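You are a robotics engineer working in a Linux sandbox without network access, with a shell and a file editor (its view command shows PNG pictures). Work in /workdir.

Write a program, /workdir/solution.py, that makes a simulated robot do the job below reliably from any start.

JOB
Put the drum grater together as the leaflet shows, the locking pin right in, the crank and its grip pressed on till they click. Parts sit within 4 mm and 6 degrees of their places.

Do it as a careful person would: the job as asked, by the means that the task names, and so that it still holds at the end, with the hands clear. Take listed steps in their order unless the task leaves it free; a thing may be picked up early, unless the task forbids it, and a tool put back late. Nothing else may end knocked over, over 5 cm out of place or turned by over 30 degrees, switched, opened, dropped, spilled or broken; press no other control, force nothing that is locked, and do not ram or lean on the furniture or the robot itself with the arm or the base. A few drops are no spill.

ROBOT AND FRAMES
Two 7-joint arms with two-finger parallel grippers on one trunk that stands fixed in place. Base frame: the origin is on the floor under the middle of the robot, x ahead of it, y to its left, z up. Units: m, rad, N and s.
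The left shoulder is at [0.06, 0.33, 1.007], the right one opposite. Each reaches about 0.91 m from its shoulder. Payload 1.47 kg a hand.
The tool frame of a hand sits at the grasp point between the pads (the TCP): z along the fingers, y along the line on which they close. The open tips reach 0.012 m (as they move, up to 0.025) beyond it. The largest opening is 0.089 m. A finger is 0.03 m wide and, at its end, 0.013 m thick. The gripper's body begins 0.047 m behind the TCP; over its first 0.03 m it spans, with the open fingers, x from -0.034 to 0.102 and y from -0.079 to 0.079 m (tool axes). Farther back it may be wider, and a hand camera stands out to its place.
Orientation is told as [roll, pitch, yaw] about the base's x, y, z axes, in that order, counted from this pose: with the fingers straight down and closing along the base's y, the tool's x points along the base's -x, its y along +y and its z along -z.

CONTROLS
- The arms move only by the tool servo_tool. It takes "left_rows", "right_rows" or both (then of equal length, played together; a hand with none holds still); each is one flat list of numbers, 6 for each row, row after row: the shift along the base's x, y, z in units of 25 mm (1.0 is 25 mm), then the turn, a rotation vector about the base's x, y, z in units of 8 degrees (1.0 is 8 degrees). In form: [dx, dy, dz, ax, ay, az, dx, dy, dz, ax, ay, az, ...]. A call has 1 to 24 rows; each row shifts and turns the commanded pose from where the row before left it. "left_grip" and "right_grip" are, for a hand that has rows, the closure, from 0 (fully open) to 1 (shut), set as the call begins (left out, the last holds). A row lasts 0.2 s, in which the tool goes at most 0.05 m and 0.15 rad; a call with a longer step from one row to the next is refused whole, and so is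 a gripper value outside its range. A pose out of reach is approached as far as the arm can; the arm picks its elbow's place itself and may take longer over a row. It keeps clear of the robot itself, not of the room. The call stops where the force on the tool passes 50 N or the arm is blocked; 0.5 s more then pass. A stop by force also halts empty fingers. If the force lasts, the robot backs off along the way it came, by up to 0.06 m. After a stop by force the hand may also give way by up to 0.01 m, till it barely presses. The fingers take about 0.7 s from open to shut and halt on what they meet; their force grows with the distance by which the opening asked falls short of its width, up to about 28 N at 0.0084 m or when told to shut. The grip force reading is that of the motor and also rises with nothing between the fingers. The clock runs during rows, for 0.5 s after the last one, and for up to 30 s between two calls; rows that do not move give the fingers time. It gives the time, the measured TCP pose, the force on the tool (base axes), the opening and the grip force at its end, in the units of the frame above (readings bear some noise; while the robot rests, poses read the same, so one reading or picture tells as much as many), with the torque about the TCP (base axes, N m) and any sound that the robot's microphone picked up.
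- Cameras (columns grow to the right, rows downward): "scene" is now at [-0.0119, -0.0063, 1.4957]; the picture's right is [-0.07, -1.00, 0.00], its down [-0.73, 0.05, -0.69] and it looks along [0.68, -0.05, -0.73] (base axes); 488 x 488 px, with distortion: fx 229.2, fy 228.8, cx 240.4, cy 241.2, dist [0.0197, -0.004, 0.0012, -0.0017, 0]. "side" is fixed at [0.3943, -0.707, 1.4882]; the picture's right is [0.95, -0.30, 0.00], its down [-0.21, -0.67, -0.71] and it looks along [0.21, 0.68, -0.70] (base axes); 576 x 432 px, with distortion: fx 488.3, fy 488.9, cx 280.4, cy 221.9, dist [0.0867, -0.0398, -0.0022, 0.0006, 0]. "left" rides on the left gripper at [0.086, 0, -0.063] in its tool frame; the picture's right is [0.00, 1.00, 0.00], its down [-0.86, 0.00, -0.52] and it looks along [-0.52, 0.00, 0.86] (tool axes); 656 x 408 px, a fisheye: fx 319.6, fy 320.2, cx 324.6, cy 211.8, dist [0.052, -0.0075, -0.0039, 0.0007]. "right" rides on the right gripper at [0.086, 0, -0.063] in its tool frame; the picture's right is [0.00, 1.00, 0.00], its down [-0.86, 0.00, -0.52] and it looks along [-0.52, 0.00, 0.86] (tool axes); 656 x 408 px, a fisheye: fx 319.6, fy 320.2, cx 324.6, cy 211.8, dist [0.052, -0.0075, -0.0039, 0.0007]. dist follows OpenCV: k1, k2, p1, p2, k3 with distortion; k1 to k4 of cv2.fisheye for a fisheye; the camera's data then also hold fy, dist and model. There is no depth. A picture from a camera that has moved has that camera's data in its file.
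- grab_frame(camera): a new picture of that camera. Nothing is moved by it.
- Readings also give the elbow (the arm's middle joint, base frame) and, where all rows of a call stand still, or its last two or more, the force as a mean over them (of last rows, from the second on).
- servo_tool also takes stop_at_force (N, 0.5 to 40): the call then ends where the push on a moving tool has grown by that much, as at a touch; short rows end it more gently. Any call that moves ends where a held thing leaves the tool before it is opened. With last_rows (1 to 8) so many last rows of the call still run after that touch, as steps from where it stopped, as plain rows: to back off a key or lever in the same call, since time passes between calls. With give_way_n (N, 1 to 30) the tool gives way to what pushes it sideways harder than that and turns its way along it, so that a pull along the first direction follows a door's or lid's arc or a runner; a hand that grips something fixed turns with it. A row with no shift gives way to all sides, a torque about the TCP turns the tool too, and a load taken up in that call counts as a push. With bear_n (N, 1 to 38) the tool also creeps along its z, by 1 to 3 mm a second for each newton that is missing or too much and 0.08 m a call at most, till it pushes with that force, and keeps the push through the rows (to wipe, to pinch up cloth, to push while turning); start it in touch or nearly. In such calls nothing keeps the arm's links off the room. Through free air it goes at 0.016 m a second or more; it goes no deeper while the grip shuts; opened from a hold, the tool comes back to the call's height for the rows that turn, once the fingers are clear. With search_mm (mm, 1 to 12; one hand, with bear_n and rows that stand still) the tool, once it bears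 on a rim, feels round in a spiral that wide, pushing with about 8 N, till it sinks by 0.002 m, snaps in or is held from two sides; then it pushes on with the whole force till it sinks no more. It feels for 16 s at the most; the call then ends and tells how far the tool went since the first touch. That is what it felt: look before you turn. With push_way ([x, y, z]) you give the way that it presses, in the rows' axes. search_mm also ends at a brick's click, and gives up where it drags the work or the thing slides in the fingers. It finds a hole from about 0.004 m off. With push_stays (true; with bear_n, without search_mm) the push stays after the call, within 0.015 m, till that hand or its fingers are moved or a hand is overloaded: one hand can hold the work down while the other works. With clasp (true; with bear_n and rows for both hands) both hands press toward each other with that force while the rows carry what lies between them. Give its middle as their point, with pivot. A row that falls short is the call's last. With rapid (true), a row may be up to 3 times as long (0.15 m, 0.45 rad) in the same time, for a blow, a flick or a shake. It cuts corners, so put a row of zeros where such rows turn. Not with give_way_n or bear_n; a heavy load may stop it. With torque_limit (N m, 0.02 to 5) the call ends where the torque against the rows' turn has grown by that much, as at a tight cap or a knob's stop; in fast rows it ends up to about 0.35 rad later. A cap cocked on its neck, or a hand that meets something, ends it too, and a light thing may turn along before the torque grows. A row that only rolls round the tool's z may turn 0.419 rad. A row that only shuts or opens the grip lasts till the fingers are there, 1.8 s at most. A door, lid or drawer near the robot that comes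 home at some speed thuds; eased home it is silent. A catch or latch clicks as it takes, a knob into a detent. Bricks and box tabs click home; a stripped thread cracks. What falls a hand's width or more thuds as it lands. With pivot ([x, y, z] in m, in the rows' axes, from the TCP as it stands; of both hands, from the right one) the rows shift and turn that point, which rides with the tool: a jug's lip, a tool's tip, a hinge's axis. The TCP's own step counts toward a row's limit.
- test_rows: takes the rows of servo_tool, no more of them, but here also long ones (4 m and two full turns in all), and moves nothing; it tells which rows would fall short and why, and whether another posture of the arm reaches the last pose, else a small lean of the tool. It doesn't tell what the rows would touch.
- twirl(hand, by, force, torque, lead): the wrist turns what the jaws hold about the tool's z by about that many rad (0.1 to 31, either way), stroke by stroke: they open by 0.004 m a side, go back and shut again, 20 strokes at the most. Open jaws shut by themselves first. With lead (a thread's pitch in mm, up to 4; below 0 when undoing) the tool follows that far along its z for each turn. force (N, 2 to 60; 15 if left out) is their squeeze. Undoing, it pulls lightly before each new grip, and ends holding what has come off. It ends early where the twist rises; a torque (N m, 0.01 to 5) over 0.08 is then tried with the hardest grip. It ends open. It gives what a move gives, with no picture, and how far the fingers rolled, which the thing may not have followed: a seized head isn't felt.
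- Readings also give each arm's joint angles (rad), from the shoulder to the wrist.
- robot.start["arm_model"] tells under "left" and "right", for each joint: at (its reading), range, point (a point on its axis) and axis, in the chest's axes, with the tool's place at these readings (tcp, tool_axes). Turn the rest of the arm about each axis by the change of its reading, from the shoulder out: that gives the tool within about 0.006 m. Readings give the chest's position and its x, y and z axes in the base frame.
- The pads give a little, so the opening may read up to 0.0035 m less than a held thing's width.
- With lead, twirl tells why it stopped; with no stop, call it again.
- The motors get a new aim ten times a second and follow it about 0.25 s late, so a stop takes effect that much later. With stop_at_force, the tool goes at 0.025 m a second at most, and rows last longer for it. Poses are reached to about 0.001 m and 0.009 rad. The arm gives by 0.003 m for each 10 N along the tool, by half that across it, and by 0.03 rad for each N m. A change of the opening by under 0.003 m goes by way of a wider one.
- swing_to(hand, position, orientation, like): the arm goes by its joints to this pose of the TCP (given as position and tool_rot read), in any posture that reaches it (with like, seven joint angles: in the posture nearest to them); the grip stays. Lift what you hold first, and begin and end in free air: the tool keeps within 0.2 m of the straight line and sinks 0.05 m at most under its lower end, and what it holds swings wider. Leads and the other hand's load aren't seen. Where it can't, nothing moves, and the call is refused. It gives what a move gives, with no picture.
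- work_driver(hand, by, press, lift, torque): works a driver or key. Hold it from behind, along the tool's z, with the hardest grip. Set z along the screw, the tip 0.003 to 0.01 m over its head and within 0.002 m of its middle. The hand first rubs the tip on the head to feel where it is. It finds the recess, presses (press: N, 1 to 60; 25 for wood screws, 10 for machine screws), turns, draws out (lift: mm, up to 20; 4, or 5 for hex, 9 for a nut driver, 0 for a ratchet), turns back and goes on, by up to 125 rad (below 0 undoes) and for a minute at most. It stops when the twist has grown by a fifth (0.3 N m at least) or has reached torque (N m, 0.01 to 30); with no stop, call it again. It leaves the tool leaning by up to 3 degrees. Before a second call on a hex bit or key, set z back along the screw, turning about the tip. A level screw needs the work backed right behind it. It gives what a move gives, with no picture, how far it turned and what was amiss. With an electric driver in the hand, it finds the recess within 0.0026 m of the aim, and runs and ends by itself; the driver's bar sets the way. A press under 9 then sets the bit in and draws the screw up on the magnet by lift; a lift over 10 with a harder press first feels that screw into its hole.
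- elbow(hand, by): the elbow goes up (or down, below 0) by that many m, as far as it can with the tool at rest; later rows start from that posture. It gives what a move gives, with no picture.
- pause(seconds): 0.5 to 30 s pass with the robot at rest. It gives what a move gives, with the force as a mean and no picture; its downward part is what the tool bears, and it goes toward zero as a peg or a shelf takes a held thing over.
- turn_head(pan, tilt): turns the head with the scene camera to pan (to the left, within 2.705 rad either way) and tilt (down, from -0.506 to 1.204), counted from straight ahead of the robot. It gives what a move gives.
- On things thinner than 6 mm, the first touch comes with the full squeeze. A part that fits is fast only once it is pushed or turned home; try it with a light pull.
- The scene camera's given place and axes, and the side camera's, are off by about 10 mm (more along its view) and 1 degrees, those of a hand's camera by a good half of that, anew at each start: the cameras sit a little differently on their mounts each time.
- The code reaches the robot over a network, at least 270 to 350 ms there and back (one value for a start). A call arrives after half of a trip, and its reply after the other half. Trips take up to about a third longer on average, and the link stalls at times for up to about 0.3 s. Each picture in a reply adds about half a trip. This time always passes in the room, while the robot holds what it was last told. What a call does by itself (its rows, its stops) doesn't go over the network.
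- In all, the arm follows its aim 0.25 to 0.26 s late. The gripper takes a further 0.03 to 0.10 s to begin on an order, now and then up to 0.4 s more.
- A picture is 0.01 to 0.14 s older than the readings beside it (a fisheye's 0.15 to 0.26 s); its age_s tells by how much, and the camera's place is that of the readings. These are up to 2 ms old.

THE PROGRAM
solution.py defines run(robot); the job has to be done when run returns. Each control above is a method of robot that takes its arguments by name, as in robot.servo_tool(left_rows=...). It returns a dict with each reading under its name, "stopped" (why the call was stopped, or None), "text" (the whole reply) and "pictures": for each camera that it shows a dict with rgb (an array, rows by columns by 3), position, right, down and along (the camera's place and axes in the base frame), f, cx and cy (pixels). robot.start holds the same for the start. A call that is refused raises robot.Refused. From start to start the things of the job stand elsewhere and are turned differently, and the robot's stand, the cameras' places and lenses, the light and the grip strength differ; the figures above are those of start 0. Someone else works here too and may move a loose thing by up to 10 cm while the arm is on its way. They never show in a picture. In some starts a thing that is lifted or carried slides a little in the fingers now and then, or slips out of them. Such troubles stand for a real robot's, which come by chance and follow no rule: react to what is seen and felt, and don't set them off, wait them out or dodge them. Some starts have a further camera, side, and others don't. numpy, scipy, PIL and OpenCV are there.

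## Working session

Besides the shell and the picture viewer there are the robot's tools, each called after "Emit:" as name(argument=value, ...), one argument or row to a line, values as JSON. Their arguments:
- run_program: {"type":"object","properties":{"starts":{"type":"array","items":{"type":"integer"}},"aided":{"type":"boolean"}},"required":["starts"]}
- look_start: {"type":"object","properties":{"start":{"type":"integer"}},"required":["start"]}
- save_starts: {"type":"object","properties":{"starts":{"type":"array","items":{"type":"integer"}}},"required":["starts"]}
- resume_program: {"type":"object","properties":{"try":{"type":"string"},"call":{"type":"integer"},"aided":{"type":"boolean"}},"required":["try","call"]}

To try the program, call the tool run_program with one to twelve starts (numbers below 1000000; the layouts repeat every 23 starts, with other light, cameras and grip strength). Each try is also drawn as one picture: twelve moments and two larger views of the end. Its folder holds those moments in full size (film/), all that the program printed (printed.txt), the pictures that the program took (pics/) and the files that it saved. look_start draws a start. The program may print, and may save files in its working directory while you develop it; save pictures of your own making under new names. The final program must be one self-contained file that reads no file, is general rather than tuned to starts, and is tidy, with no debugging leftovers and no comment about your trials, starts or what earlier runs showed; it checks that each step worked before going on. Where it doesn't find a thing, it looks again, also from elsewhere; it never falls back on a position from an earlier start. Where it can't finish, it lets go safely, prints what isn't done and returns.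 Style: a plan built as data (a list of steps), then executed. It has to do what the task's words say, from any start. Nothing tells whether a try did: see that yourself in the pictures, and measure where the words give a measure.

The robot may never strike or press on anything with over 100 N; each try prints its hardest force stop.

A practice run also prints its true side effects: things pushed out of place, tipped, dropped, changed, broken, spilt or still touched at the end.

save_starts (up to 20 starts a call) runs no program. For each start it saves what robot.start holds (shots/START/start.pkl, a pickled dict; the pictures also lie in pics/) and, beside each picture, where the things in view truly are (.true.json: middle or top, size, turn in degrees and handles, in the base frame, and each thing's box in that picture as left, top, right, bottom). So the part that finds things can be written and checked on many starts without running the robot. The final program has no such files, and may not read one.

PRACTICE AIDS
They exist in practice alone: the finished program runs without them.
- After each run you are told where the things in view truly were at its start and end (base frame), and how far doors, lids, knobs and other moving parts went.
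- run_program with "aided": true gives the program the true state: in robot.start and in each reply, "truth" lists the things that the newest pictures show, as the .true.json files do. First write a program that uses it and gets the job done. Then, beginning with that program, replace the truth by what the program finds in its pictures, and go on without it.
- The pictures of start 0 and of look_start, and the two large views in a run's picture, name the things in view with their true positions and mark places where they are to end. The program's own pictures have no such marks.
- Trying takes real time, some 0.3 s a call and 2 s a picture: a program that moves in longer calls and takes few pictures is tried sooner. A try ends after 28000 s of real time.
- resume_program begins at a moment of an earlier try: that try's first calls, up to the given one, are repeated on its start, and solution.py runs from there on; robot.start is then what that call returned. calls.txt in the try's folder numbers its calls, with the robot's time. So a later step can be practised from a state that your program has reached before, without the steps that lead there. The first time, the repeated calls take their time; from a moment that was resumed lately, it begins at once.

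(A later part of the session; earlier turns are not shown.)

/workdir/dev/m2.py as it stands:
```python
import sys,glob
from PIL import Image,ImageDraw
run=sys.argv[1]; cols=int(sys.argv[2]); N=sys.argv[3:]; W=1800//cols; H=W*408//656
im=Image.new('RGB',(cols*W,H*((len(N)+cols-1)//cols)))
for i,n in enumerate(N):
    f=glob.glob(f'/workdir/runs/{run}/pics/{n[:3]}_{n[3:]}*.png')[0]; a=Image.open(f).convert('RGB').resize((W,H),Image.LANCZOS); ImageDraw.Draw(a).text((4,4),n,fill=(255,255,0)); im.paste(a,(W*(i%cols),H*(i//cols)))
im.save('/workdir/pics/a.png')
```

```bash
cd /workdir; cat dev/endchk.py; python dev/endchk.py <<'E'
131;557 33 762 -86;552 90 781;559 8 804;559 9 880;543 6 835;559 10 885;559 8 944;559 7 949;563 -61 854;563 -81 823
135;541 37 762 -94;546 94 781;539 12 804;540 13 880;523 14 835;540 15 885;539 12 944;538 11 949;535 -56 854;533 -77 823
136;538 -5 762 -96;544 53 781;535 -29 804;535 -29 880;519 -28 835;536 -27 885;535 -29 944;534 -29 949;527 -98 854;525 -118 823
137;556 -78 762 -88;554 -20 781;557 -102 804;557 -101 880;541 -103 835;557 -100 885;557 -102 944;555 -102 949;559 -171 854;559 -191 823
138;626 14 762 -93;630 71 781;625 -10 804;625 -10 880;609 -9 835;625 -8 885;625 -11 944;624 -12 949;622 -79 854;621 -99 823
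E
```

```text
"""stdin: per line: start; then x y z(mm) yaw for foot,tub,column,housing,pin,drum,hopper,pusher,crank,grip separated by ';'"""
import sys,numpy as np
N='tub column housing pin drum hopper pusher crank grip'.split()
H=dict(tub=(-58,0,781),column=(24,0,804),housing=(24,0,880),pin=(24,-15,835.5),drum=(23,0,885.5),hopper=(24,0,944),pusher=(24,0,949),crank=(94,0,854.3),grip=(114.5,0,823.3))
for l in sys.stdin:
    if not l.strip(): continue
    s,*r=l.split(';'); r=[np.array(x.split(),float) for x in r]; f=r[0]; a=np.radians(f[3]); R=np.array([[np.cos(a),np.sin(a)],[-np.sin(a),np.cos(a)]])
    o=[]
    for n,p in zip(N,r[1:]):
        e=np.r_[R@(p[:2]-f[:2]),p[2]]-H[n]; y=(p[3]-f[3]+45)%90-45 if len(p)>3 else 0
        o.append(f'{n} {np.linalg.norm(e):.1f}mm/{abs(y):.0f}°')
    print(s,', '.join(o))
131 tub 1.3mm/0°, column 1.1mm/0°, housing 0.3mm/0°, pin 2.2mm/0°, drum 0.6mm/0°, hopper 1.1mm/0°, pusher 2.1mm/0°, crank 0.7mm/0°, grip 2.0mm/0°
135 tub 1.3mm/0°, column 1.1mm/0°, housing 0.7mm/0°, pin 1.5mm/0°, drum 1.2mm/0°, hopper 1.1mm/0°, pusher 2.4mm/0°, crank 1.0mm/0°, grip 0.4mm/0°
136 tub 0.3mm/0°, column 0.5mm/0°, housing 0.5mm/0°, pin 1.8mm/0°, drum 1.1mm/0°, hopper 0.5mm/0°, pusher 1.5mm/0°, crank 1.3mm/0°, grip 1.4mm/0°
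137 tub 0.0mm/0°, column 0.2mm/0°, housing 1.0mm/0°, pin 1.1mm/0°, drum 1.1mm/0°, hopper 0.2mm/0°, pusher 1.8mm/0°, crank 1.0mm/0°, grip 1.8mm/0°
138 tub 1.3mm/0°, column 0.3mm/0°, housing 0.3mm/0°, pin 0.9mm/0°, drum 1.1mm/0°, hopper 1.1mm/0°, pusher 2.2mm/0°, crank 1.3mm/0°, grip 1.7mm/0°
```

View /workdir/runs/044_start131/film.png

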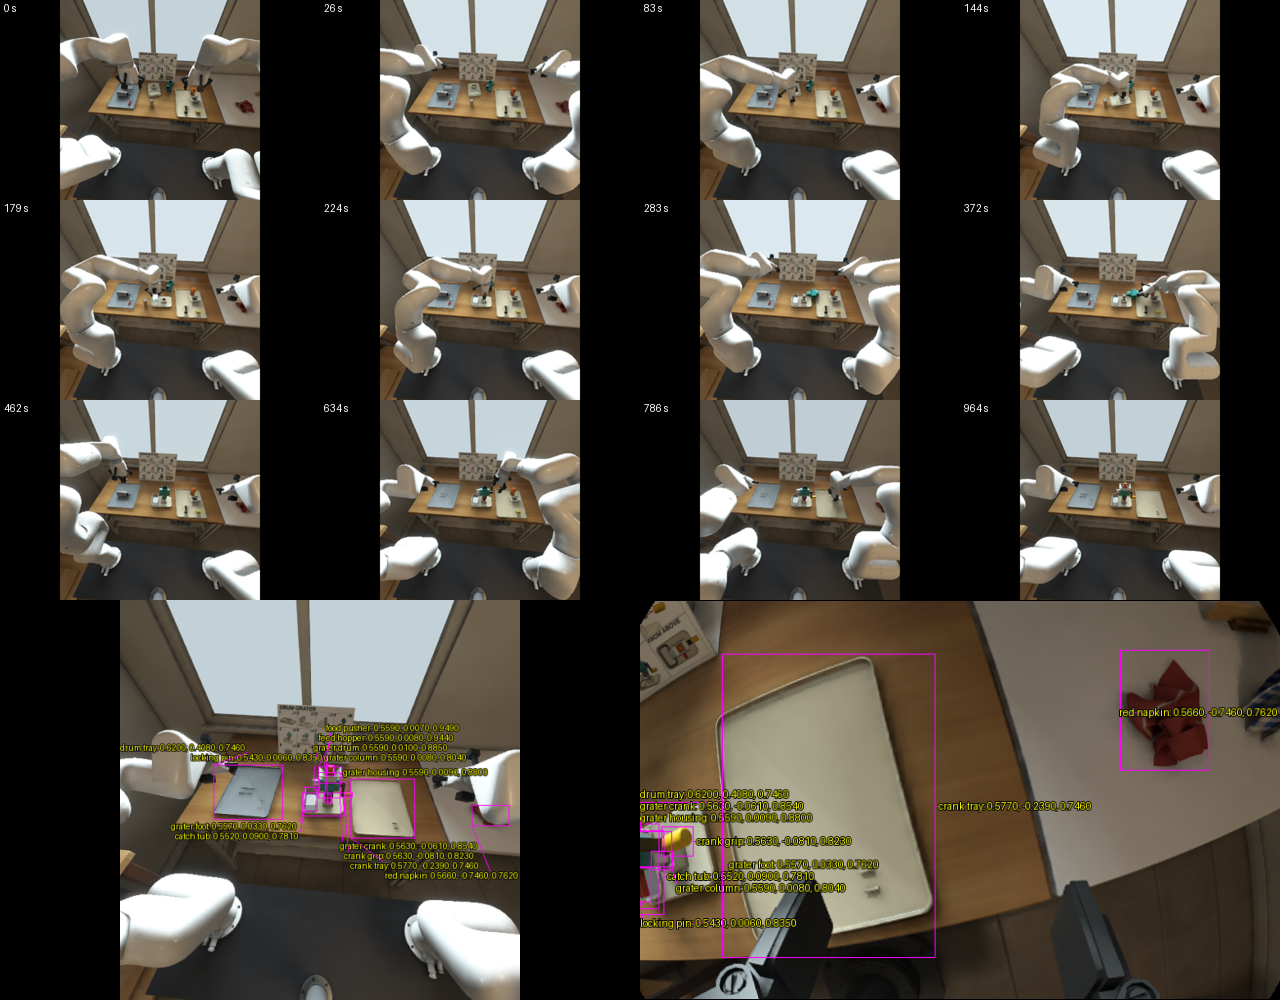

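Emit:
run_program(
  starts=[139,140,141,142,143],
)

```text
start 139: the program ran to its end; ended at 964 s after 467 calls; force stops 0; side effects: none; picture: runs/045_start139/film.png
truly, at the start (base frame, m): grater foot middle [0.626, -0.083, 0.762], turned 85.0 degrees; catch tub middle [0.847, 0.262, 0.769], turned -2.0 degrees; grater column middle [0.649, 0.372, 0.788], turned -101.0 degrees; grater housing middle [0.854, -0.061, 0.8], turned -34.0 degrees; locking pin middle [0.658, 0.146, 0.752], turned -98.0 degrees; grater drum middle [0.745, 0.216, 0.767], turned 80.0 degrees; feed hopper middle [0.757, -0.359, 0.761], turned 83.0 degrees; food pusher middle [0.85, -0.359, 0.785], turned -21.0 degrees; grater crank middle [0.639, -0.409, 0.756], turned 5.0 degrees; crank grip middle [0.627, -0.508, 0.756], turned 96.0 degrees
truly, at the end (base frame, m): grater foot middle [0.638, -0.06, 0.762], turned -85.0 degrees; catch tub middle [0.633, -0.003, 0.781], turned 95.0 degrees; grater column middle [0.64, -0.085, 0.804], turned -85.0 degrees; grater housing middle [0.641, -0.084, 0.88], turned -85.0 degrees; locking pin middle [0.625, -0.087, 0.835], turned -85.0 degrees; grater drum middle [0.641, -0.083, 0.885], turned -175.0 degrees; feed hopper middle [0.641, -0.086, 0.944], turned 95.0 degrees; food pusher middle [0.64, -0.086, 0.949], turned 5.0 degrees; grater crank middle [0.647, -0.154, 0.854], turned -171.0 degrees; crank grip middle [0.647, -0.174, 0.823], turned 5.0 degrees; processor work bowl middle [0.2, 0.61, 0.961], turned -90.0 degrees; crank tray middle [0.736, -0.438, 0.746], turned -85.0 degrees; drum tray middle [0.759, 0.208, 0.746], turned -97.0 degrees
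The grater is put together.

start 140: the program ran to its end; ended at 879 s after 433 calls; force stops 0; side effects: none; picture: runs/045_start140/film.png
truly, at the start (base frame, m): grater foot middle [0.641, -0.062, 0.762], turned 74.0 degrees; catch tub middle [0.727, 0.29, 0.769], turned -176.0 degrees; grater column middle [0.583, 0.273, 0.792], turned -102.0 degrees; grater housing middle [0.818, -0.033, 0.8], turned -120.0 degrees; locking pin middle [0.553, 0.205, 0.752], turned -98.0 degrees; grater drum middle [0.641, 0.274, 0.767], turned 60.0 degrees; feed hopper middle [0.678, -0.276, 0.761], turned 174.0 degrees; food pusher middle [0.78, -0.418, 0.785], turned -11.0 degrees; grater crank middle [0.549, -0.333, 0.756], turned -1.0 degrees; crank grip middle [0.528, -0.43, 0.756], turned 90.0 degrees; drum tray middle [0.655, 0.266, 0.746], turned -98.0 degrees; crank tray middle [0.643, -0.371, 0.746], turned -91.0 degrees
truly, at the end (base frame, m): grater foot middle [0.576, -0.034, 0.762], turned -88.0 degrees; catch tub middle [0.572, 0.025, 0.781], turned 94.0 degrees; grater column middle [0.577, -0.058, 0.804], turned -88.0 degrees; grater housing middle [0.577, -0.057, 0.88], turned -87.0 degrees; locking pin middle [0.561, -0.059, 0.835], turned -87.0 degrees; grater drum middle [0.577, -0.056, 0.885], turned -178.0 degrees; feed hopper middle [0.576, -0.058, 0.944], turned -87.0 degrees; food pusher middle [0.576, -0.058, 0.949], turned 3.0 degrees; grater crank middle [0.58, -0.127, 0.854], turned -125.0 degrees; crank grip middle [0.581, -0.147, 0.823], turned 2.0 degrees; crank tray middle [0.643, -0.371, 0.746], turned -91.0 degrees; drum tray middle [0.656, 0.265, 0.746], turned -98.0 degrees
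Setback with the housing: the part slipped in the right hand
The grater is put together.

start 141: the program ran to its end; ended at 779 s after 383 calls; force stops 0; side effects: none; picture: runs/045_start141/film.png
truly, at the start (base frame, m): grater foot middle [0.703, -0.081, 0.762], turned -37.0 degrees; catch tub middle [0.742, 0.234, 0.769], turned -51.0 degrees; grater column middle [0.488, 0.023, 0.788], turned -42.0 degrees; grater housing middle [0.767, -0.542, 0.8], turned 71.0 degrees; locking pin middle [0.548, 0.192, 0.752], turned -97.0 degrees; grater drum middle [0.634, 0.263, 0.767], turned 82.0 degrees; feed hopper middle [0.739, -0.293, 0.761], turned 129.0 degrees; food pusher middle [0.496, -0.148, 0.781], turned -70.0 degrees; grater crank middle [0.557, -0.362, 0.756], turned 6.0 degrees; crank grip middle [0.546, -0.461, 0.756], turned 95.0 degrees; crank tray middle [0.655, -0.389, 0.746], turned -84.0 degrees; drum tray middle [0.648, 0.255, 0.746], turned -97.0 degrees
truly, at the end (base frame, m): grater foot middle [0.589, -0.032, 0.762], turned -88.0 degrees; catch tub middle [0.587, 0.025, 0.781], turned -87.0 degrees; grater column middle [0.589, -0.057, 0.804], turned -88.0 degrees; grater housing middle [0.59, -0.056, 0.88], turned -88.0 degrees; locking pin middle [0.574, -0.057, 0.835], turned -88.0 degrees; grater drum middle [0.59, -0.054, 0.885], turned -178.0 degrees; feed hopper middle [0.59, -0.057, 0.944], turned 92.0 degrees; food pusher middle [0.589, -0.056, 0.949], turned -88.0 degrees; grater crank middle [0.593, -0.125, 0.854], turned -29.0 degrees; crank grip middle [0.594, -0.146, 0.823], turned 2.0 degrees; crank tray middle [0.655, -0.389, 0.746], turned -84.0 degrees; drum tray middle [0.648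, 0.255, 0.746], turned -97.0 degrees
The grater is put together.

start 142: the program ran to its end; ended at 815 s after 385 calls; force stops 0; side effects: none; picture: runs/045_start142/film.png
truly, at the start (base frame, m): grater foot middle [0.627, -0.129, 0.762], turned -83.0 degrees; catch tub middle [0.788, 0.0, 0.765], turned 154.0 degrees; grater column middle [0.491, 0.181, 0.792], turned 171.0 degrees; grater housing middle [0.784, -0.141, 0.8], turned 162.0 degrees; locking pin middle [0.54, 0.137, 0.752], turned -96.0 degrees; grater drum middle [0.625, 0.209, 0.767], turned 53.0 degrees; feed hopper middle [0.681, -0.407, 0.761], turned 173.0 degrees; food pusher middle [0.742, -0.507, 0.785], turned -10.0 degrees; grater crank middle [0.554, -0.363, 0.756], turned -5.0 degrees; crank grip middle [0.525, -0.457, 0.756], turned 85.0 degrees; crank tray middle [0.645, -0.408, 0.746], turned -95.0 degrees; drum tray middle [0.639, 0.202, 0.746], turned -96.0 degrees
truly, at the end (base frame, m): grater foot middle [0.565, -0.074, 0.762], turned -92.0 degrees; catch tub middle [0.567, -0.016, 0.781], turned 88.0 degrees; grater column middle [0.564, -0.098, 0.804], turned 88.0 degrees; grater housing middle [0.564, -0.097, 0.88], turned -91.0 degrees; locking pin middle [0.548, -0.098, 0.835], turned -90.0 degrees; grater drum middle [0.565, -0.096, 0.885], turned 179.0 degrees; feed hopper middle [0.564, -0.098, 0.944], turned -91.0 degrees; food pusher middle [0.564, -0.097, 0.949], turned -1.0 degrees; grater crank middle [0.563, -0.167, 0.854], turned -172.0 degrees; crank grip middle [0.562, -0.187, 0.823], turned -1.0 degrees; crank tray middle [0.645, -0.408, 0.746], turned -95.0 degrees; drum tray middle [0.639, 0.202, 0.746], turned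 -96.0 degrees
The grater is put together.

start 143: the program ran to its end; ended at 945 s after 462 calls; force stops 0; side effects: none; picture: runs/045_start143/film.png
truly, at the start (base frame, m): grater foot middle [0.53, -0.045, 0.762], turned 118.0 degrees; catch tub middle [0.689, 0.229, 0.769], turned -169.0 degrees; grater column middle [0.803, 0.206, 0.788], turned 162.0 degrees; grater housing middle [0.716, -0.174, 0.8], turned 73.0 degrees; locking pin middle [0.491, 0.146, 0.752], turned -89.0 degrees; grater drum middle [0.567, 0.228, 0.767], turned 90.0 degrees; feed hopper middle [0.664, -0.406, 0.761], turned 6.0 degrees; food pusher middle [0.503, -0.531, 0.781], turned -128.0 degrees; grater crank middle [0.521, -0.297, 0.756], turned 1.0 degrees; crank grip middle [0.503, -0.395, 0.756], turned 90.0 degrees; crank tray middle [0.616, -0.332, 0.746], turned -89.0 degrees; processor work bowl middle [0.05, 0.66, 0.961], turned -90.0 degrees; grater leaflet middle [0.905, -0.072, 0.873], turned -91.0 degrees
truly, at the end (base frame, m): grater foot middle [0.521, -0.036, 0.762], turned -95.0 degrees; catch tub middle [0.527, 0.021, 0.781], turned 85.0 degrees; grater column middle [0.519, -0.061, 0.804], turned 85.0 degrees; grater housing middle [0.52, -0.06, 0.88], turned -95.0 degrees; locking pin middle [0.503, -0.06, 0.835], turned -94.0 degrees; grater drum middle [0.52, -0.059, 0.885], turned 175.0 degrees; feed hopper middle [0.519, -0.061, 0.944], turned 85.0 degrees; food pusher middle [0.518, -0.061, 0.949], turned -95.0 degrees; grater crank middle [0.514, -0.129, 0.854], turned -28.0 degrees; crank grip middle [0.513, -0.15, 0.823], turned -5.0 degrees; crank tray middle [0.616, -0.332, 0.746], turned -89.0 degrees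; drum tray middle [0.582, 0.223, 0.746], turned -89.0 degrees
Setback with the column: the part slipped in the left hand
The grater is put together.
```

```bash
cd /workdir; python dev/endchk.py <<'E'
139;638 -60 762 -85;633 -3 781 95;640 -85 804 -85;641 -84 880 -85;625 -87 835 -85;641 -83 885 -175;641 -86 944 95;640 -86 949 5;647 -154 854;647 -174 823 5
140;576 -34 762 -88;572 25 781 94;577 -58 804 -88;577 -57 880 -87;561 -59 835 -87;577 -56 885 -178;576 -58 944 -87;576 -58 949 3;580 -127 854;581 -147 823 2
141;589 -32 762 -88;587 25 781 -87;589 -57 804 -88;590 -56 880 -88;574 -57 835 -88;590 -54 885 -178;590 -57 944 92;589 -56 949 -88;593 -125 854;594 -146 823 2
142;565 -74 762 -92;567 -16 781 88;564 -98 804 88;564 -97 880 -91;548 -98 835 -90;565 -96 885 179;564 -98 944 -91;564 -97 949 -1;563 -167 854;562 -187 823 -1
143;521 -36 762 -95;527 21 781 85;519 -61 804 85;520 -60 880 -95;503 -60 835 -94;520 -59 885 175;519 -61 944 85;518 -61 949 -95;514 -129 854;513 -150 823 -5
E
```

```text
139 tub 0.8mm/0°, column 1.1mm/0°, housing 0.9mm/0°, pin 1.9mm/0°, drum 1.1mm/0°, hopper 2.3mm/0°, pusher 2.1mm/0°, crank 0.9mm/0°, grip 1.0mm/0°
140 tub 2.2mm/2°, column 0.2mm/0°, housing 1.0mm/1°, pin 1.1mm/1°, drum 1.1mm/0°, hopper 0.8mm/1°, pusher 0.8mm/1°, crank 1.2mm/0°, grip 1.8mm/0°
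141 tub 1.0mm/1°, column 1.3mm/0°, housing 0.2mm/0°, pin 1.1mm/0°, drum 1.1mm/0°, hopper 1.0mm/0°, pusher 0.8mm/0°, crank 1.2mm/0°, grip 1.1mm/0°
142 tub 0.0mm/0°, column 0.2mm/0°, housing 1.0mm/1°, pin 1.4mm/2°, drum 1.4mm/1°, hopper 0.2mm/1°, pusher 1.0mm/1°, crank 1.6mm/0°, grip 1.8mm/1°
143 tub 1.2mm/0°, column 1.1mm/0°, housing 1.1mm/0°, pin 1.8mm/1°, drum 1.1mm/0°, hopper 1.1mm/0°, pusher 1.4mm/0°, crank 1.4mm/0°, grip 2.0mm/0°
```

Emit:
run_program(
  starts=[144,145,146,147,148],
)

```text
start 144: the program ran to its end; ended at 812 s after 370 calls; force stops 0; side effects: none; picture: runs/046_start144/film.png
truly, at the start (base frame, m): grater foot middle [0.562, 0.014, 0.762], turned -14.0 degrees; catch tub middle [0.731, 0.387, 0.769], turned 160.0 degrees; grater column middle [0.584, 0.158, 0.788], turned 142.0 degrees; grater housing middle [0.647, -0.316, 0.804], turned 132.0 degrees; locking pin middle [0.509, 0.273, 0.752], turned -93.0 degrees; grater drum middle [0.59, 0.35, 0.767], turned 87.0 degrees; feed hopper middle [0.588, -0.191, 0.761], turned -88.0 degrees; food pusher middle [0.522, -0.302, 0.785], turned -14.0 degrees; grater crank middle [0.492, -0.203, 0.756], turned 2.0 degrees; crank grip middle [0.475, -0.301, 0.756], turned 92.0 degrees; crank tray middle [0.587, -0.236, 0.746], turned -88.0 degrees; drum tray middle [0.605, 0.343, 0.746], turned -93.0 degrees
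truly, at the end (base frame, m): grater foot middle [0.555, 0.018, 0.762], turned -84.0 degrees; catch tub middle [0.547, 0.075, 0.781], turned 96.0 degrees; grater column middle [0.557, -0.007, 0.804], turned 96.0 degrees; grater housing middle [0.557, -0.006, 0.88], turned -83.0 degrees; locking pin middle [0.541, -0.009, 0.835], turned -82.0 degrees; grater drum middle [0.557, -0.004, 0.885], turned -173.0 degrees; feed hopper middle [0.556, -0.007, 0.944], turned -82.0 degrees; food pusher middle [0.555, -0.006, 0.949], turned 7.0 degrees; grater crank middle [0.565, -0.075, 0.854], turned -163.0 degrees; crank grip middle [0.567, -0.095, 0.823], turned 7.0 degrees; drum tray middle [0.605, 0.342, 0.746], turned -93.0 degrees; crank tray middle [0.587, -0.236, 0.746], turned -88.0 degrees
The grater is put together.

start 145: the program ran to its end; ended at 773 s after 371 calls; force stops 0; side effects: none; picture: runs/046_start145/film.png
truly, at the start (base frame, m): grater foot middle [0.553, -0.119, 0.762], turned 80.0 degrees; catch tub middle [0.514, 0.222, 0.769], turned -150.0 degrees; grater column middle [0.69, -0.132, 0.788], turned -81.0 degrees; grater housing middle [0.752, -0.43, 0.804], turned 6.0 degrees; locking pin middle [0.532, 0.139, 0.752], turned -90.0 degrees; grater drum middle [0.609, 0.22, 0.767], turned 80.0 degrees; feed hopper middle [0.792, -0.088, 0.757], turned 79.0 degrees; food pusher middle [0.612, -0.312, 0.785], turned -39.0 degrees; grater crank middle [0.607, -0.374, 0.756], turned -22.0 degrees; crank grip middle [0.551, -0.456, 0.756], turned 68.0 degrees; drum tray middle [0.624, 0.214, 0.746], turned -90.0 degrees; crank tray middle [0.68, -0.444, 0.746], turned -112.0 degrees
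truly, at the end (base frame, m): grater foot middle [0.532, -0.053, 0.762], turned -85.0 degrees; catch tub middle [0.525, 0.005, 0.781], turned -85.0 degrees; grater column middle [0.534, -0.078, 0.804], turned -84.0 degrees; grater housing middle [0.535, -0.077, 0.88], turned -84.0 degrees; locking pin middle [0.519, -0.08, 0.835], turned -84.0 degrees; grater drum middle [0.535, -0.076, 0.885], turned -174.0 degrees; feed hopper middle [0.535, -0.078, 0.944], turned 96.0 degrees; food pusher middle [0.534, -0.078, 0.949], turned 7.0 degrees; grater crank middle [0.542, -0.146, 0.854], turned -140.0 degrees; crank grip middle [0.544, -0.167, 0.823], turned 5.0 degrees; crank tray middle [0.68, -0.444, 0.746], turned -112.0 degrees; drum tray middle [0.625, 0.213, 0.746], turned -90.0 degrees; processor work bowl middle [0.1, 0.61, 0.961], turned -90.0 degrees
The grater is put together.

start 146: the program ran to its end; ended at 1545 s after 739 calls; force stops 0; side effects: none; picture: runs/046_start146/film.png
truly, at the start (base frame, m): grater foot middle [0.744, -0.014, 0.762], turned -132.0 degrees; catch tub middle [0.691, 0.242, 0.769], turned -175.0 degrees; grater column middle [0.53, 0.128, 0.788], turned 163.0 degrees; grater housing middle [0.658, -0.435, 0.804], turned -82.0 degrees; locking pin middle [0.54, 0.217, 0.752], turned -89.0 degrees; grater drum middle [0.616, 0.299, 0.767], turned 88.0 degrees; feed hopper middle [0.753, -0.389, 0.761], turned 15.0 degrees; food pusher middle [0.585, -0.388, 0.785], turned -96.0 degrees; grater crank middle [0.547, -0.32, 0.756], turned 8.0 degrees; crank grip middle [0.54, -0.419, 0.756], turned 96.0 degrees; crank tray middle [0.646, -0.344, 0.746], turned -82.0 degrees; drum tray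 middle [0.631, 0.293, 0.746], turned -89.0 degrees
truly, at the end (base frame, m): grater foot middle [0.582, -0.027, 0.762], turned -94.0 degrees; catch tub middle [0.587, 0.03, 0.781], turned 86.0 degrees; grater column middle [0.58, -0.052, 0.804], turned 87.0 degrees; grater housing middle [0.58, -0.051, 0.88], turned -93.0 degrees; locking pin middle [0.564, -0.051, 0.835], turned -92.0 degrees; grater drum middle [0.581, -0.049, 0.885], turned 177.0 degrees; feed hopper middle [0.581, -0.052, 0.944], turned 87.0 degrees; food pusher middle [0.579, -0.051, 0.949], turned -93.0 degrees; grater crank middle [0.577, -0.12, 0.854], turned -11.0 degrees; crank grip middle [0.577, -0.14, 0.823], turned -4.0 degrees; crank tray middle [0.647, -0.343, 0.746], turned -82.0 degrees; drum tray middle [0.63, 0.293, 0.746], turned -89.0 degrees
Setback with the pin: the pin can't be made out in the fingers
Setback with the hopper: the hopper would not go in
The grater is put together.

start 147: the program ran to its end; ended at 772 s after 382 calls; force stops 0; side effects: none; picture: runs/046_start147/film.png
truly, at the start (base frame, m): grater foot middle [0.609, -0.004, 0.762], turned -172.0 degrees; catch tub middle [0.761, 0.392, 0.769], turned -123.0 degrees; grater column middle [0.58, 0.116, 0.788], turned 21.0 degrees; grater housing middle [0.868, -0.002, 0.8], turned 84.0 degrees; locking pin middle [0.587, 0.239, 0.752], turned -89.0 degrees; grater drum middle [0.663, 0.321, 0.767], turned 89.0 degrees; feed hopper middle [0.799, -0.115, 0.757], turned 34.0 degrees; food pusher middle [0.659, -0.141, 0.781], turned -122.0 degrees; grater crank middle [0.602, -0.29, 0.756], turned -6.0 degrees; crank grip middle [0.57, -0.384, 0.756], turned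 82.0 degrees; drum tray middle [0.678, 0.316, 0.746], turned -89.0 degrees; crank tray middle [0.691, -0.337, 0.746], turned -96.0 degrees
truly, at the end (base frame, m): grater foot middle [0.58, -0.033, 0.762], turned -105.0 degrees; catch tub middle [0.596, 0.022, 0.781], turned -105.0 degrees; grater column middle [0.574, -0.057, 0.804], turned 75.0 degrees; grater housing middle [0.575, -0.057, 0.88], turned -105.0 degrees; locking pin middle [0.559, -0.053, 0.835], turned -104.0 degrees; grater drum middle [0.575, -0.055, 0.885], turned 165.0 degrees; feed hopper middle [0.575, -0.057, 0.944], turned 74.0 degrees; food pusher middle [0.573, -0.058, 0.949], turned -107.0 degrees; grater crank middle [0.557, -0.124, 0.854], turned -41.0 degrees; crank grip middle [0.552, -0.144, 0.823], turned -15.0 degrees; drum tray middle [0.678, 0.315, 0.746], turned -89.0 degrees; crank tray middle [0.691, -0.337, 0.746], turned -96.0 degrees
The grater is put together.

start 148: the program ran to its end; ended at 796 s after 382 calls; force stops 0; side effects: none; picture: runs/046_start148/film.png
truly, at the start (base frame, m): grater foot middle [0.608, -0.128, 0.762], turned 178.0 degrees; catch tub middle [0.779, 0.046, 0.765], turned 152.0 degrees; grater column middle [0.722, 0.177, 0.792], turned 97.0 degrees; grater housing middle [0.724, -0.423, 0.804], turned -32.0 degrees; locking pin middle [0.522, 0.127, 0.752], turned -83.0 degrees; grater drum middle [0.589, 0.216, 0.767], turned 113.0 degrees; feed hopper middle [0.569, -0.433, 0.761], turned -179.0 degrees; food pusher middle [0.585, -0.533, 0.781], turned -33.0 degrees; grater crank middle [0.511, -0.32, 0.756], turned 2.0 degrees; crank grip middle [0.495, -0.418, 0.756], turned 96.0 degrees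; crank tray middle [0.607, -0.353, 0.746], turned -88.0 degrees; drum tray middle [0.605, 0.213, 0.746], turned -83.0 degrees
truly, at the end (base frame, m): grater foot middle [0.56, -0.052, 0.762], turned -94.0 degrees; catch tub middle [0.563, 0.006, 0.781], turned 86.0 degrees; grater column middle [0.558, -0.077, 0.804], turned 86.0 degrees; grater housing middle [0.559, -0.077, 0.88], turned -94.0 degrees; locking pin middle [0.543, -0.076, 0.835], turned -94.0 degrees; grater drum middle [0.559, -0.075, 0.885], turned 176.0 degrees; feed hopper middle [0.559, -0.077, 0.944], turned -94.0 degrees; food pusher middle [0.558, -0.077, 0.949], turned -2.0 degrees; grater crank middle [0.554, -0.146, 0.854], turned -173.0 degrees; crank grip middle [0.552, -0.166, 0.823], turned -4.0 degrees; crank tray middle [0.607, -0.353, 0.746], turned -88.0 degrees; drum tray middle [0.605, 0.212, 0.746], turned -83.0 degrees
The grater is put together.
```

```bash
cd /workdir; python dev/endchk.py <<'E'
144;555 18 762 -84;547 75 781 96;557 -7 804 96;557 -6 880 -83;541 -9 835 -82;557 -4 885 -173;556 -7 944 -82;555 -6 949 7;565 -75 854;567 -95 823 7
145;532 -53 762 -85;525 5 781 -85;534 -78 804 -84;535 -77 880 -84;519 -80 835 -84;535 -76 885 -174;535 -78 944 96;534 -78 949 7;542 -146 854;544 -167 823 5
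146;582 -27 762 -94;587 30 781 86;580 -52 804 87;580 -51 880 -93;564 -51 835 -92;581 -49 885 177;581 -52 944 87;579 -51 949 -93;577 -120 854;577 -140 823 -4
147;580 -33 762 -105;596 22 781 -105;574 -57 804 75;575 -57 880 -105;559 -53 835 -104;575 -55 885 165;575 -57 944 74;573 -58 949 -107;557 -124 854;552 -144 823 -15
148;560 -52 762 -94;563 6 781 86;558 -77 804 86;559 -77 880 -94;543 -76 835 -94;559 -75 885 176;559 -77 944 -94;558 -77 949 -2;554 -146 854;552 -166 823 -4
E
ls runs/046_start146/pics/*t.png | xargs -n1 basename | sed 's/.png//;s/_left/l/;s/_right/r/' | tr '\n' ' '; echo; grep grab runs/046_start146/calls.txt | awk '{printf "%s:%s ", $1,$2}'
```

```text
144 tub 2.1mm/0°, column 1.2mm/0°, housing 0.5mm/1°, pin 2.3mm/2°, drum 1.1mm/1°, hopper 1.9mm/2°, pusher 2.5mm/1°, crank 0.6mm/0°, grip 0.9mm/1°
145 tub 2.0mm/0°, column 1.1mm/1°, housing 0.9mm/1°, pin 1.9mm/1°, drum 1.1mm/1°, hopper 1.4mm/1°, pusher 1.1mm/2°, crank 1.9mm/0°, grip 2.0mm/0°
146 tub 1.3mm/0°, column 1.1mm/1°, housing 0.3mm/1°, pin 1.8mm/2°, drum 1.2mm/1°, hopper 1.3mm/1°, pusher 1.3mm/1°, crank 1.8mm/0°, grip 3.2mm/0°
147 tub 1.4mm/0°, column 0.8mm/0°, housing 1.5mm/0°, pin 0.9mm/1°, drum 1.1mm/0°, hopper 1.5mm/1°, pusher 2.0mm/2°, crank 1.4mm/0°, grip 1.7mm/0°
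148 tub 1.1mm/0°, column 1.1mm/0°, housing 1.3mm/0°, pin 1.3mm/0°, drum 0.8mm/0°, hopper 1.3mm/0°, pusher 1.1mm/2°, crank 0.7mm/0°, grip 0.4mm/0°
000l 000r 007l 008r 015l 016r 024l 025r 034l 035r 042r 046r 056r 062r 068r 077r 086l 090l 097l 108l 114l 118l 126l 142l 150r 153r 161r 172r 180l 184l 188l 194l 197l 204l 216r 226l 229l 235l 238l 250r 258l 267r 270r 274r 282l 285l 293l 304l 305r 312l 313r 319l 320r 326l 327r 334l 335r 345l 348l 355l 365l 370l 373l 382l 395l 404r 407r 417r 423r 426r 433r 436r 445r 448r 460l 465r 481r 485r 490r 493r 499r 507r 510r 518r 527r 534l 551r 560r 563r 571r 574r 597r 621r 653l 654r 660l 661r 667l 668r 674l 675r 683l 684r 697r 701r 708r 719r 723r 726r 732r 737r 743r 750r 754r 758r 769l 778l 790r 794r 
6:8.2 7:8.9 13:16.1 14:16.9 21:25.1 22:25.8 29:33.8 30:34.5 35:74.3 38:82.7 46:99.2 50:108.0 55:118.5 62:131.8 69:147.8 72:156.8 78:167.2 88:183.5 93:189.6 96:198.8 103:209.2 117:235.5 124:251.5 127:261.2 134:273.0 144:289.7 151:307.7 154:317.6 158:323.8 163:340.5 166:346.9 172:355.5 183:379.1 192:399.6 195:406.0 201:412.8 204:416.5 215:440.2 222:459.1 230:477.0 233:483.9 237:489.8 244:535.7 247:542.6 254:553.4 265:574.8 266:575.6 272:582.7 273:583.4 279:591.6 280:592.4 286:599.3 287:600.0 294:609.1 295:609.9 304:655.6 307:662.0 314:672.7 323:689.6 328:703.9 331:710.2 339:722.8 352:747.7 360:765.4 363:774.9 373:788.6 378:799.2 381:805.4 388:814.9 391:818.9 399:840.3 402:846.0 414:872.0 419:881.4 434:915.8 438:921.1 442:941.4 445:947.3 451:955.1 459:972.5 462:978.7 469:988.9 478:1006.6 485:1020.4 501:1055.4 510:1076.8 513:1082.7 520:1095.5 523:1099.7 546:1145.1 569:1191.0 600:1253.8 601:1254.6 607:1261.4 608:1262.1 614:1270.1 615:1270.8 621:1277.9 622:1278.6 629:1287.1 630:1287.9 643:1342.3 646:1348.7 653:1361.7 664:1380.7 668:1390.3 671:1396.3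 677:1406.1 682:1418.0 687:1428.7 694:1441.8 698:1447.6 702:1453.0 713:1474.8 722:1491.5 733:1512.2 737:1517.6 
```

View /workdir/runs/046_start146/film.png

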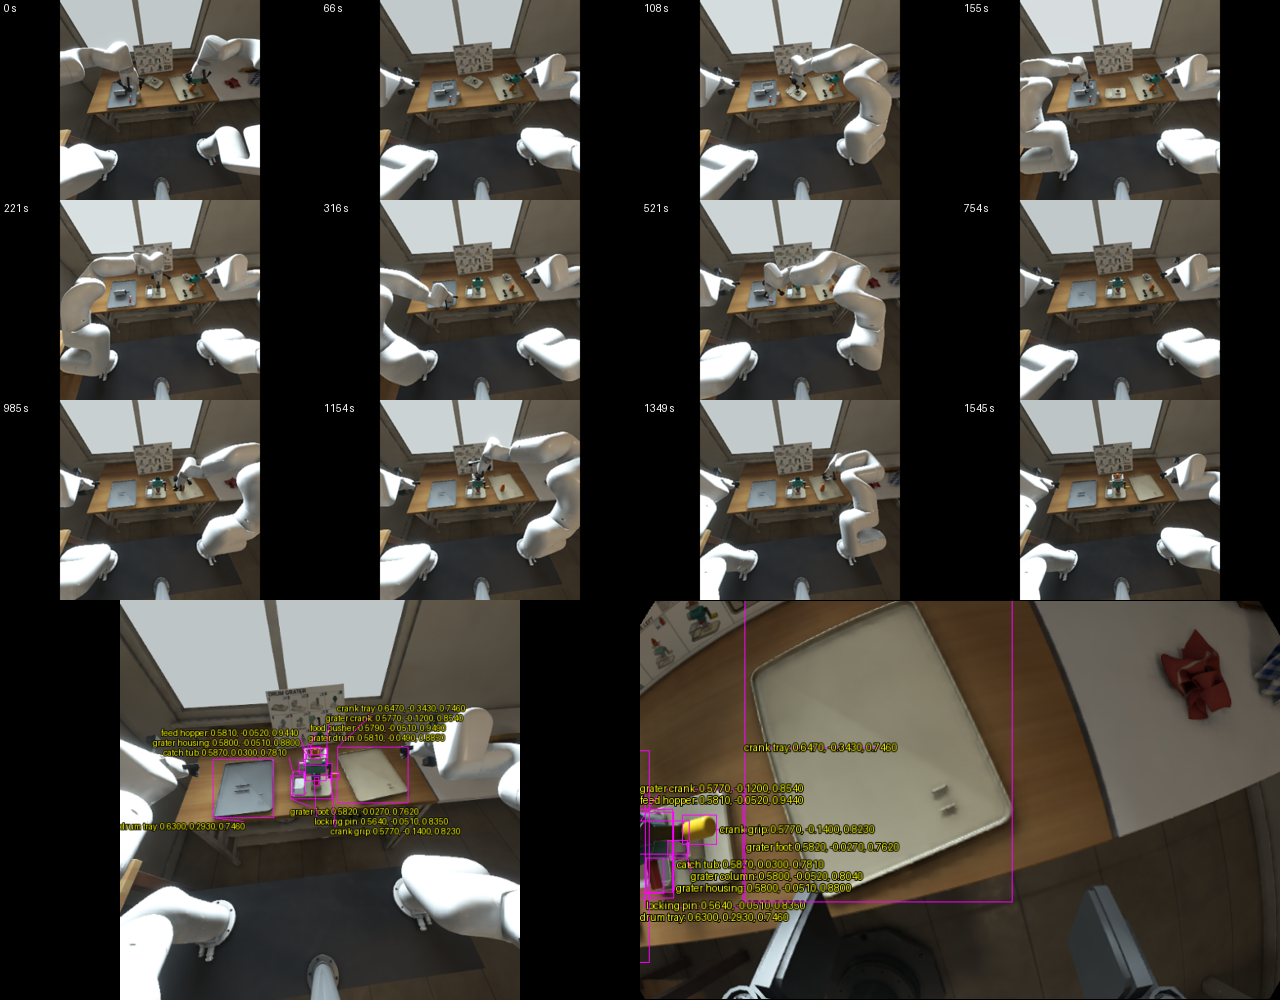

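```bash
cd /workdir && python dev/m2.py 046_start146 3 184l 197l 238l 285l 293l 348l 571r 597r 621r
```

```text
(no output)
```

View /workdir/pics/a.png

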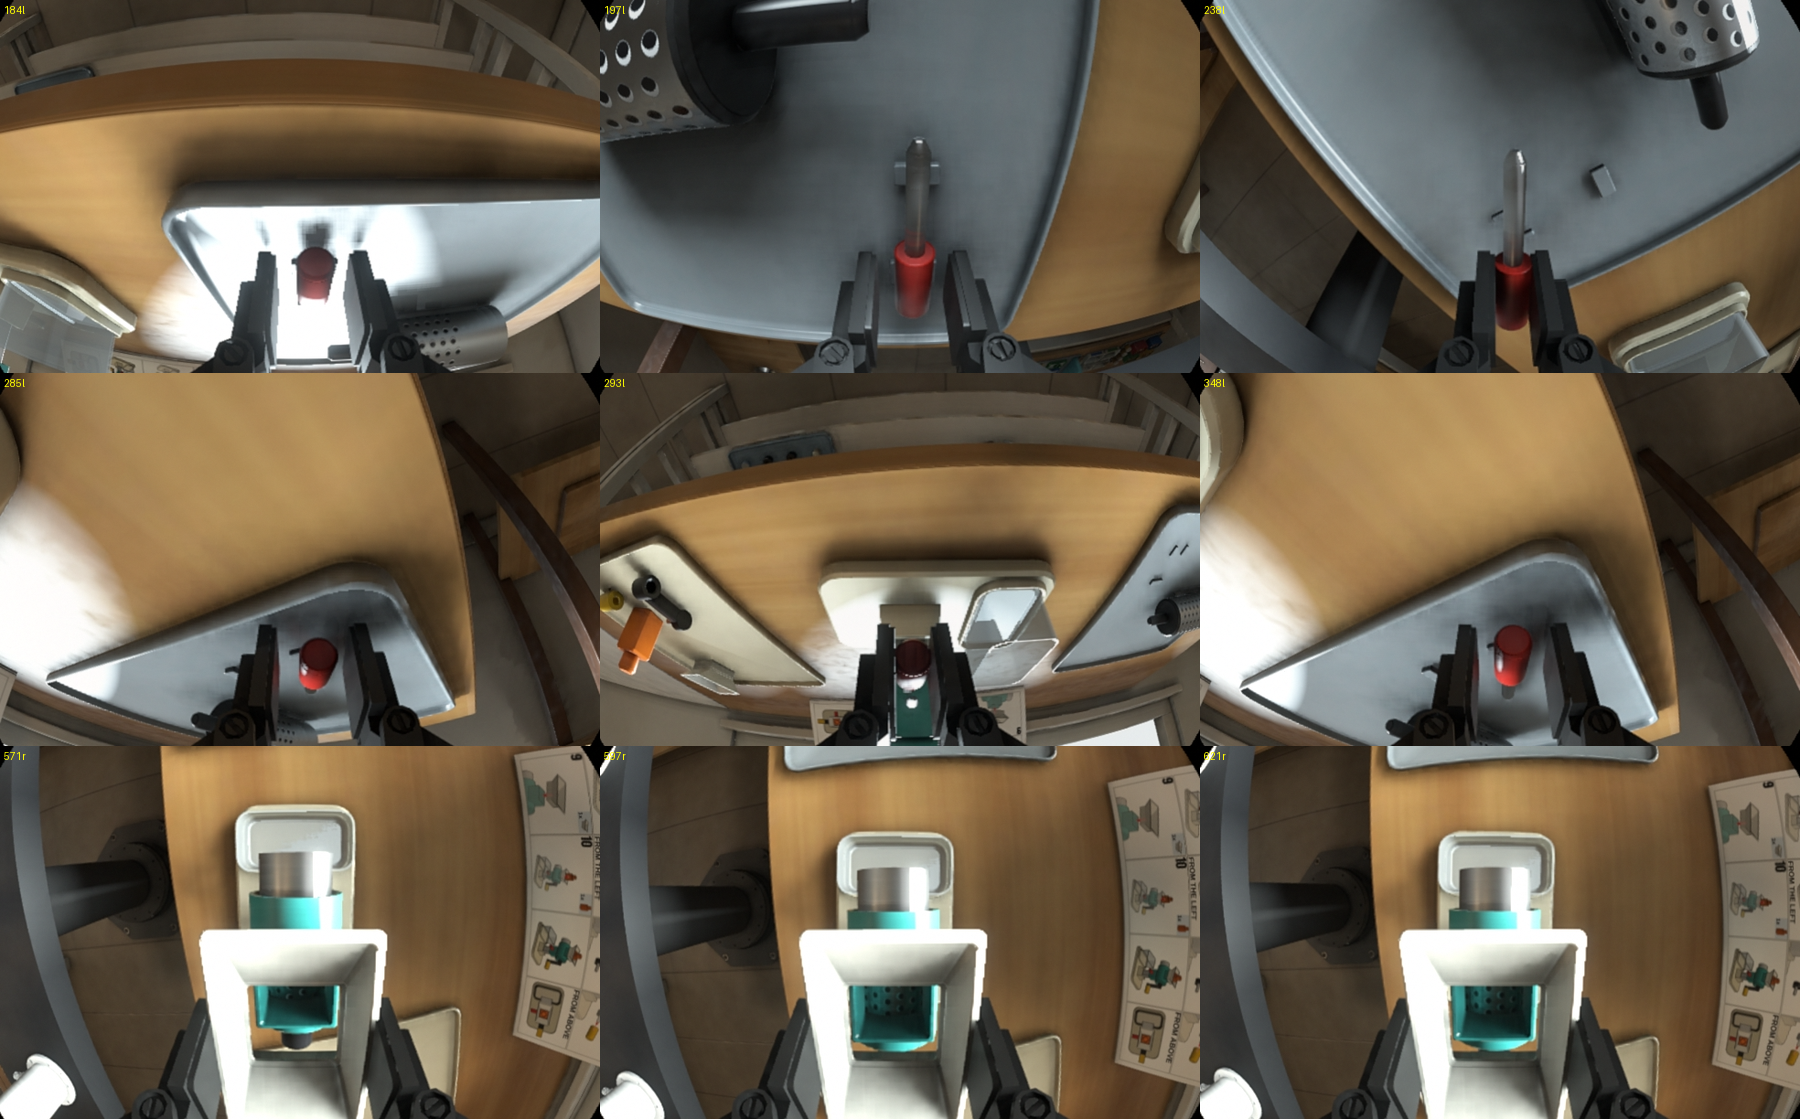

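```bash
cd /workdir && cmp solution.py runs/046_start148/solution.py && cmp solution.py runs/044_start135/solution.py && echo "same as tested"; grep -nE "\bopen\(|pickle|truth|np\.load|imread|imwrite|/workdir|TODO|start [0-9]" solution.py; grep -n "print(" solution.py; awk 'length>120' solution.py | wc -l; python - <<'E'
import ast,re
s=open('/workdir/solution.py').read(); t=ast.parse(s)
names=[n.name for n in ast.walk(t) if isinstance(n,(ast.FunctionDef,ast.ClassDef))]+[x.id for n in t.body if isinstance(n,ast.Assign) for x in n.targets if isinstance(x,ast.Name)]
print('unused:',[n for n in set(names) if len(re.findall(r'\b'+n+r'\b',s))<2])
E
```

```text
same as tested
2335:                print(f"Setback with the {step.part}: {setback}")
2347:        print(f"Could not clear the hands: {setback}")
2349:    print("Not done: " + ", ".join(left) if left else "The grater is put together.")
0
unused: ['wrap', '__post_init__']
```

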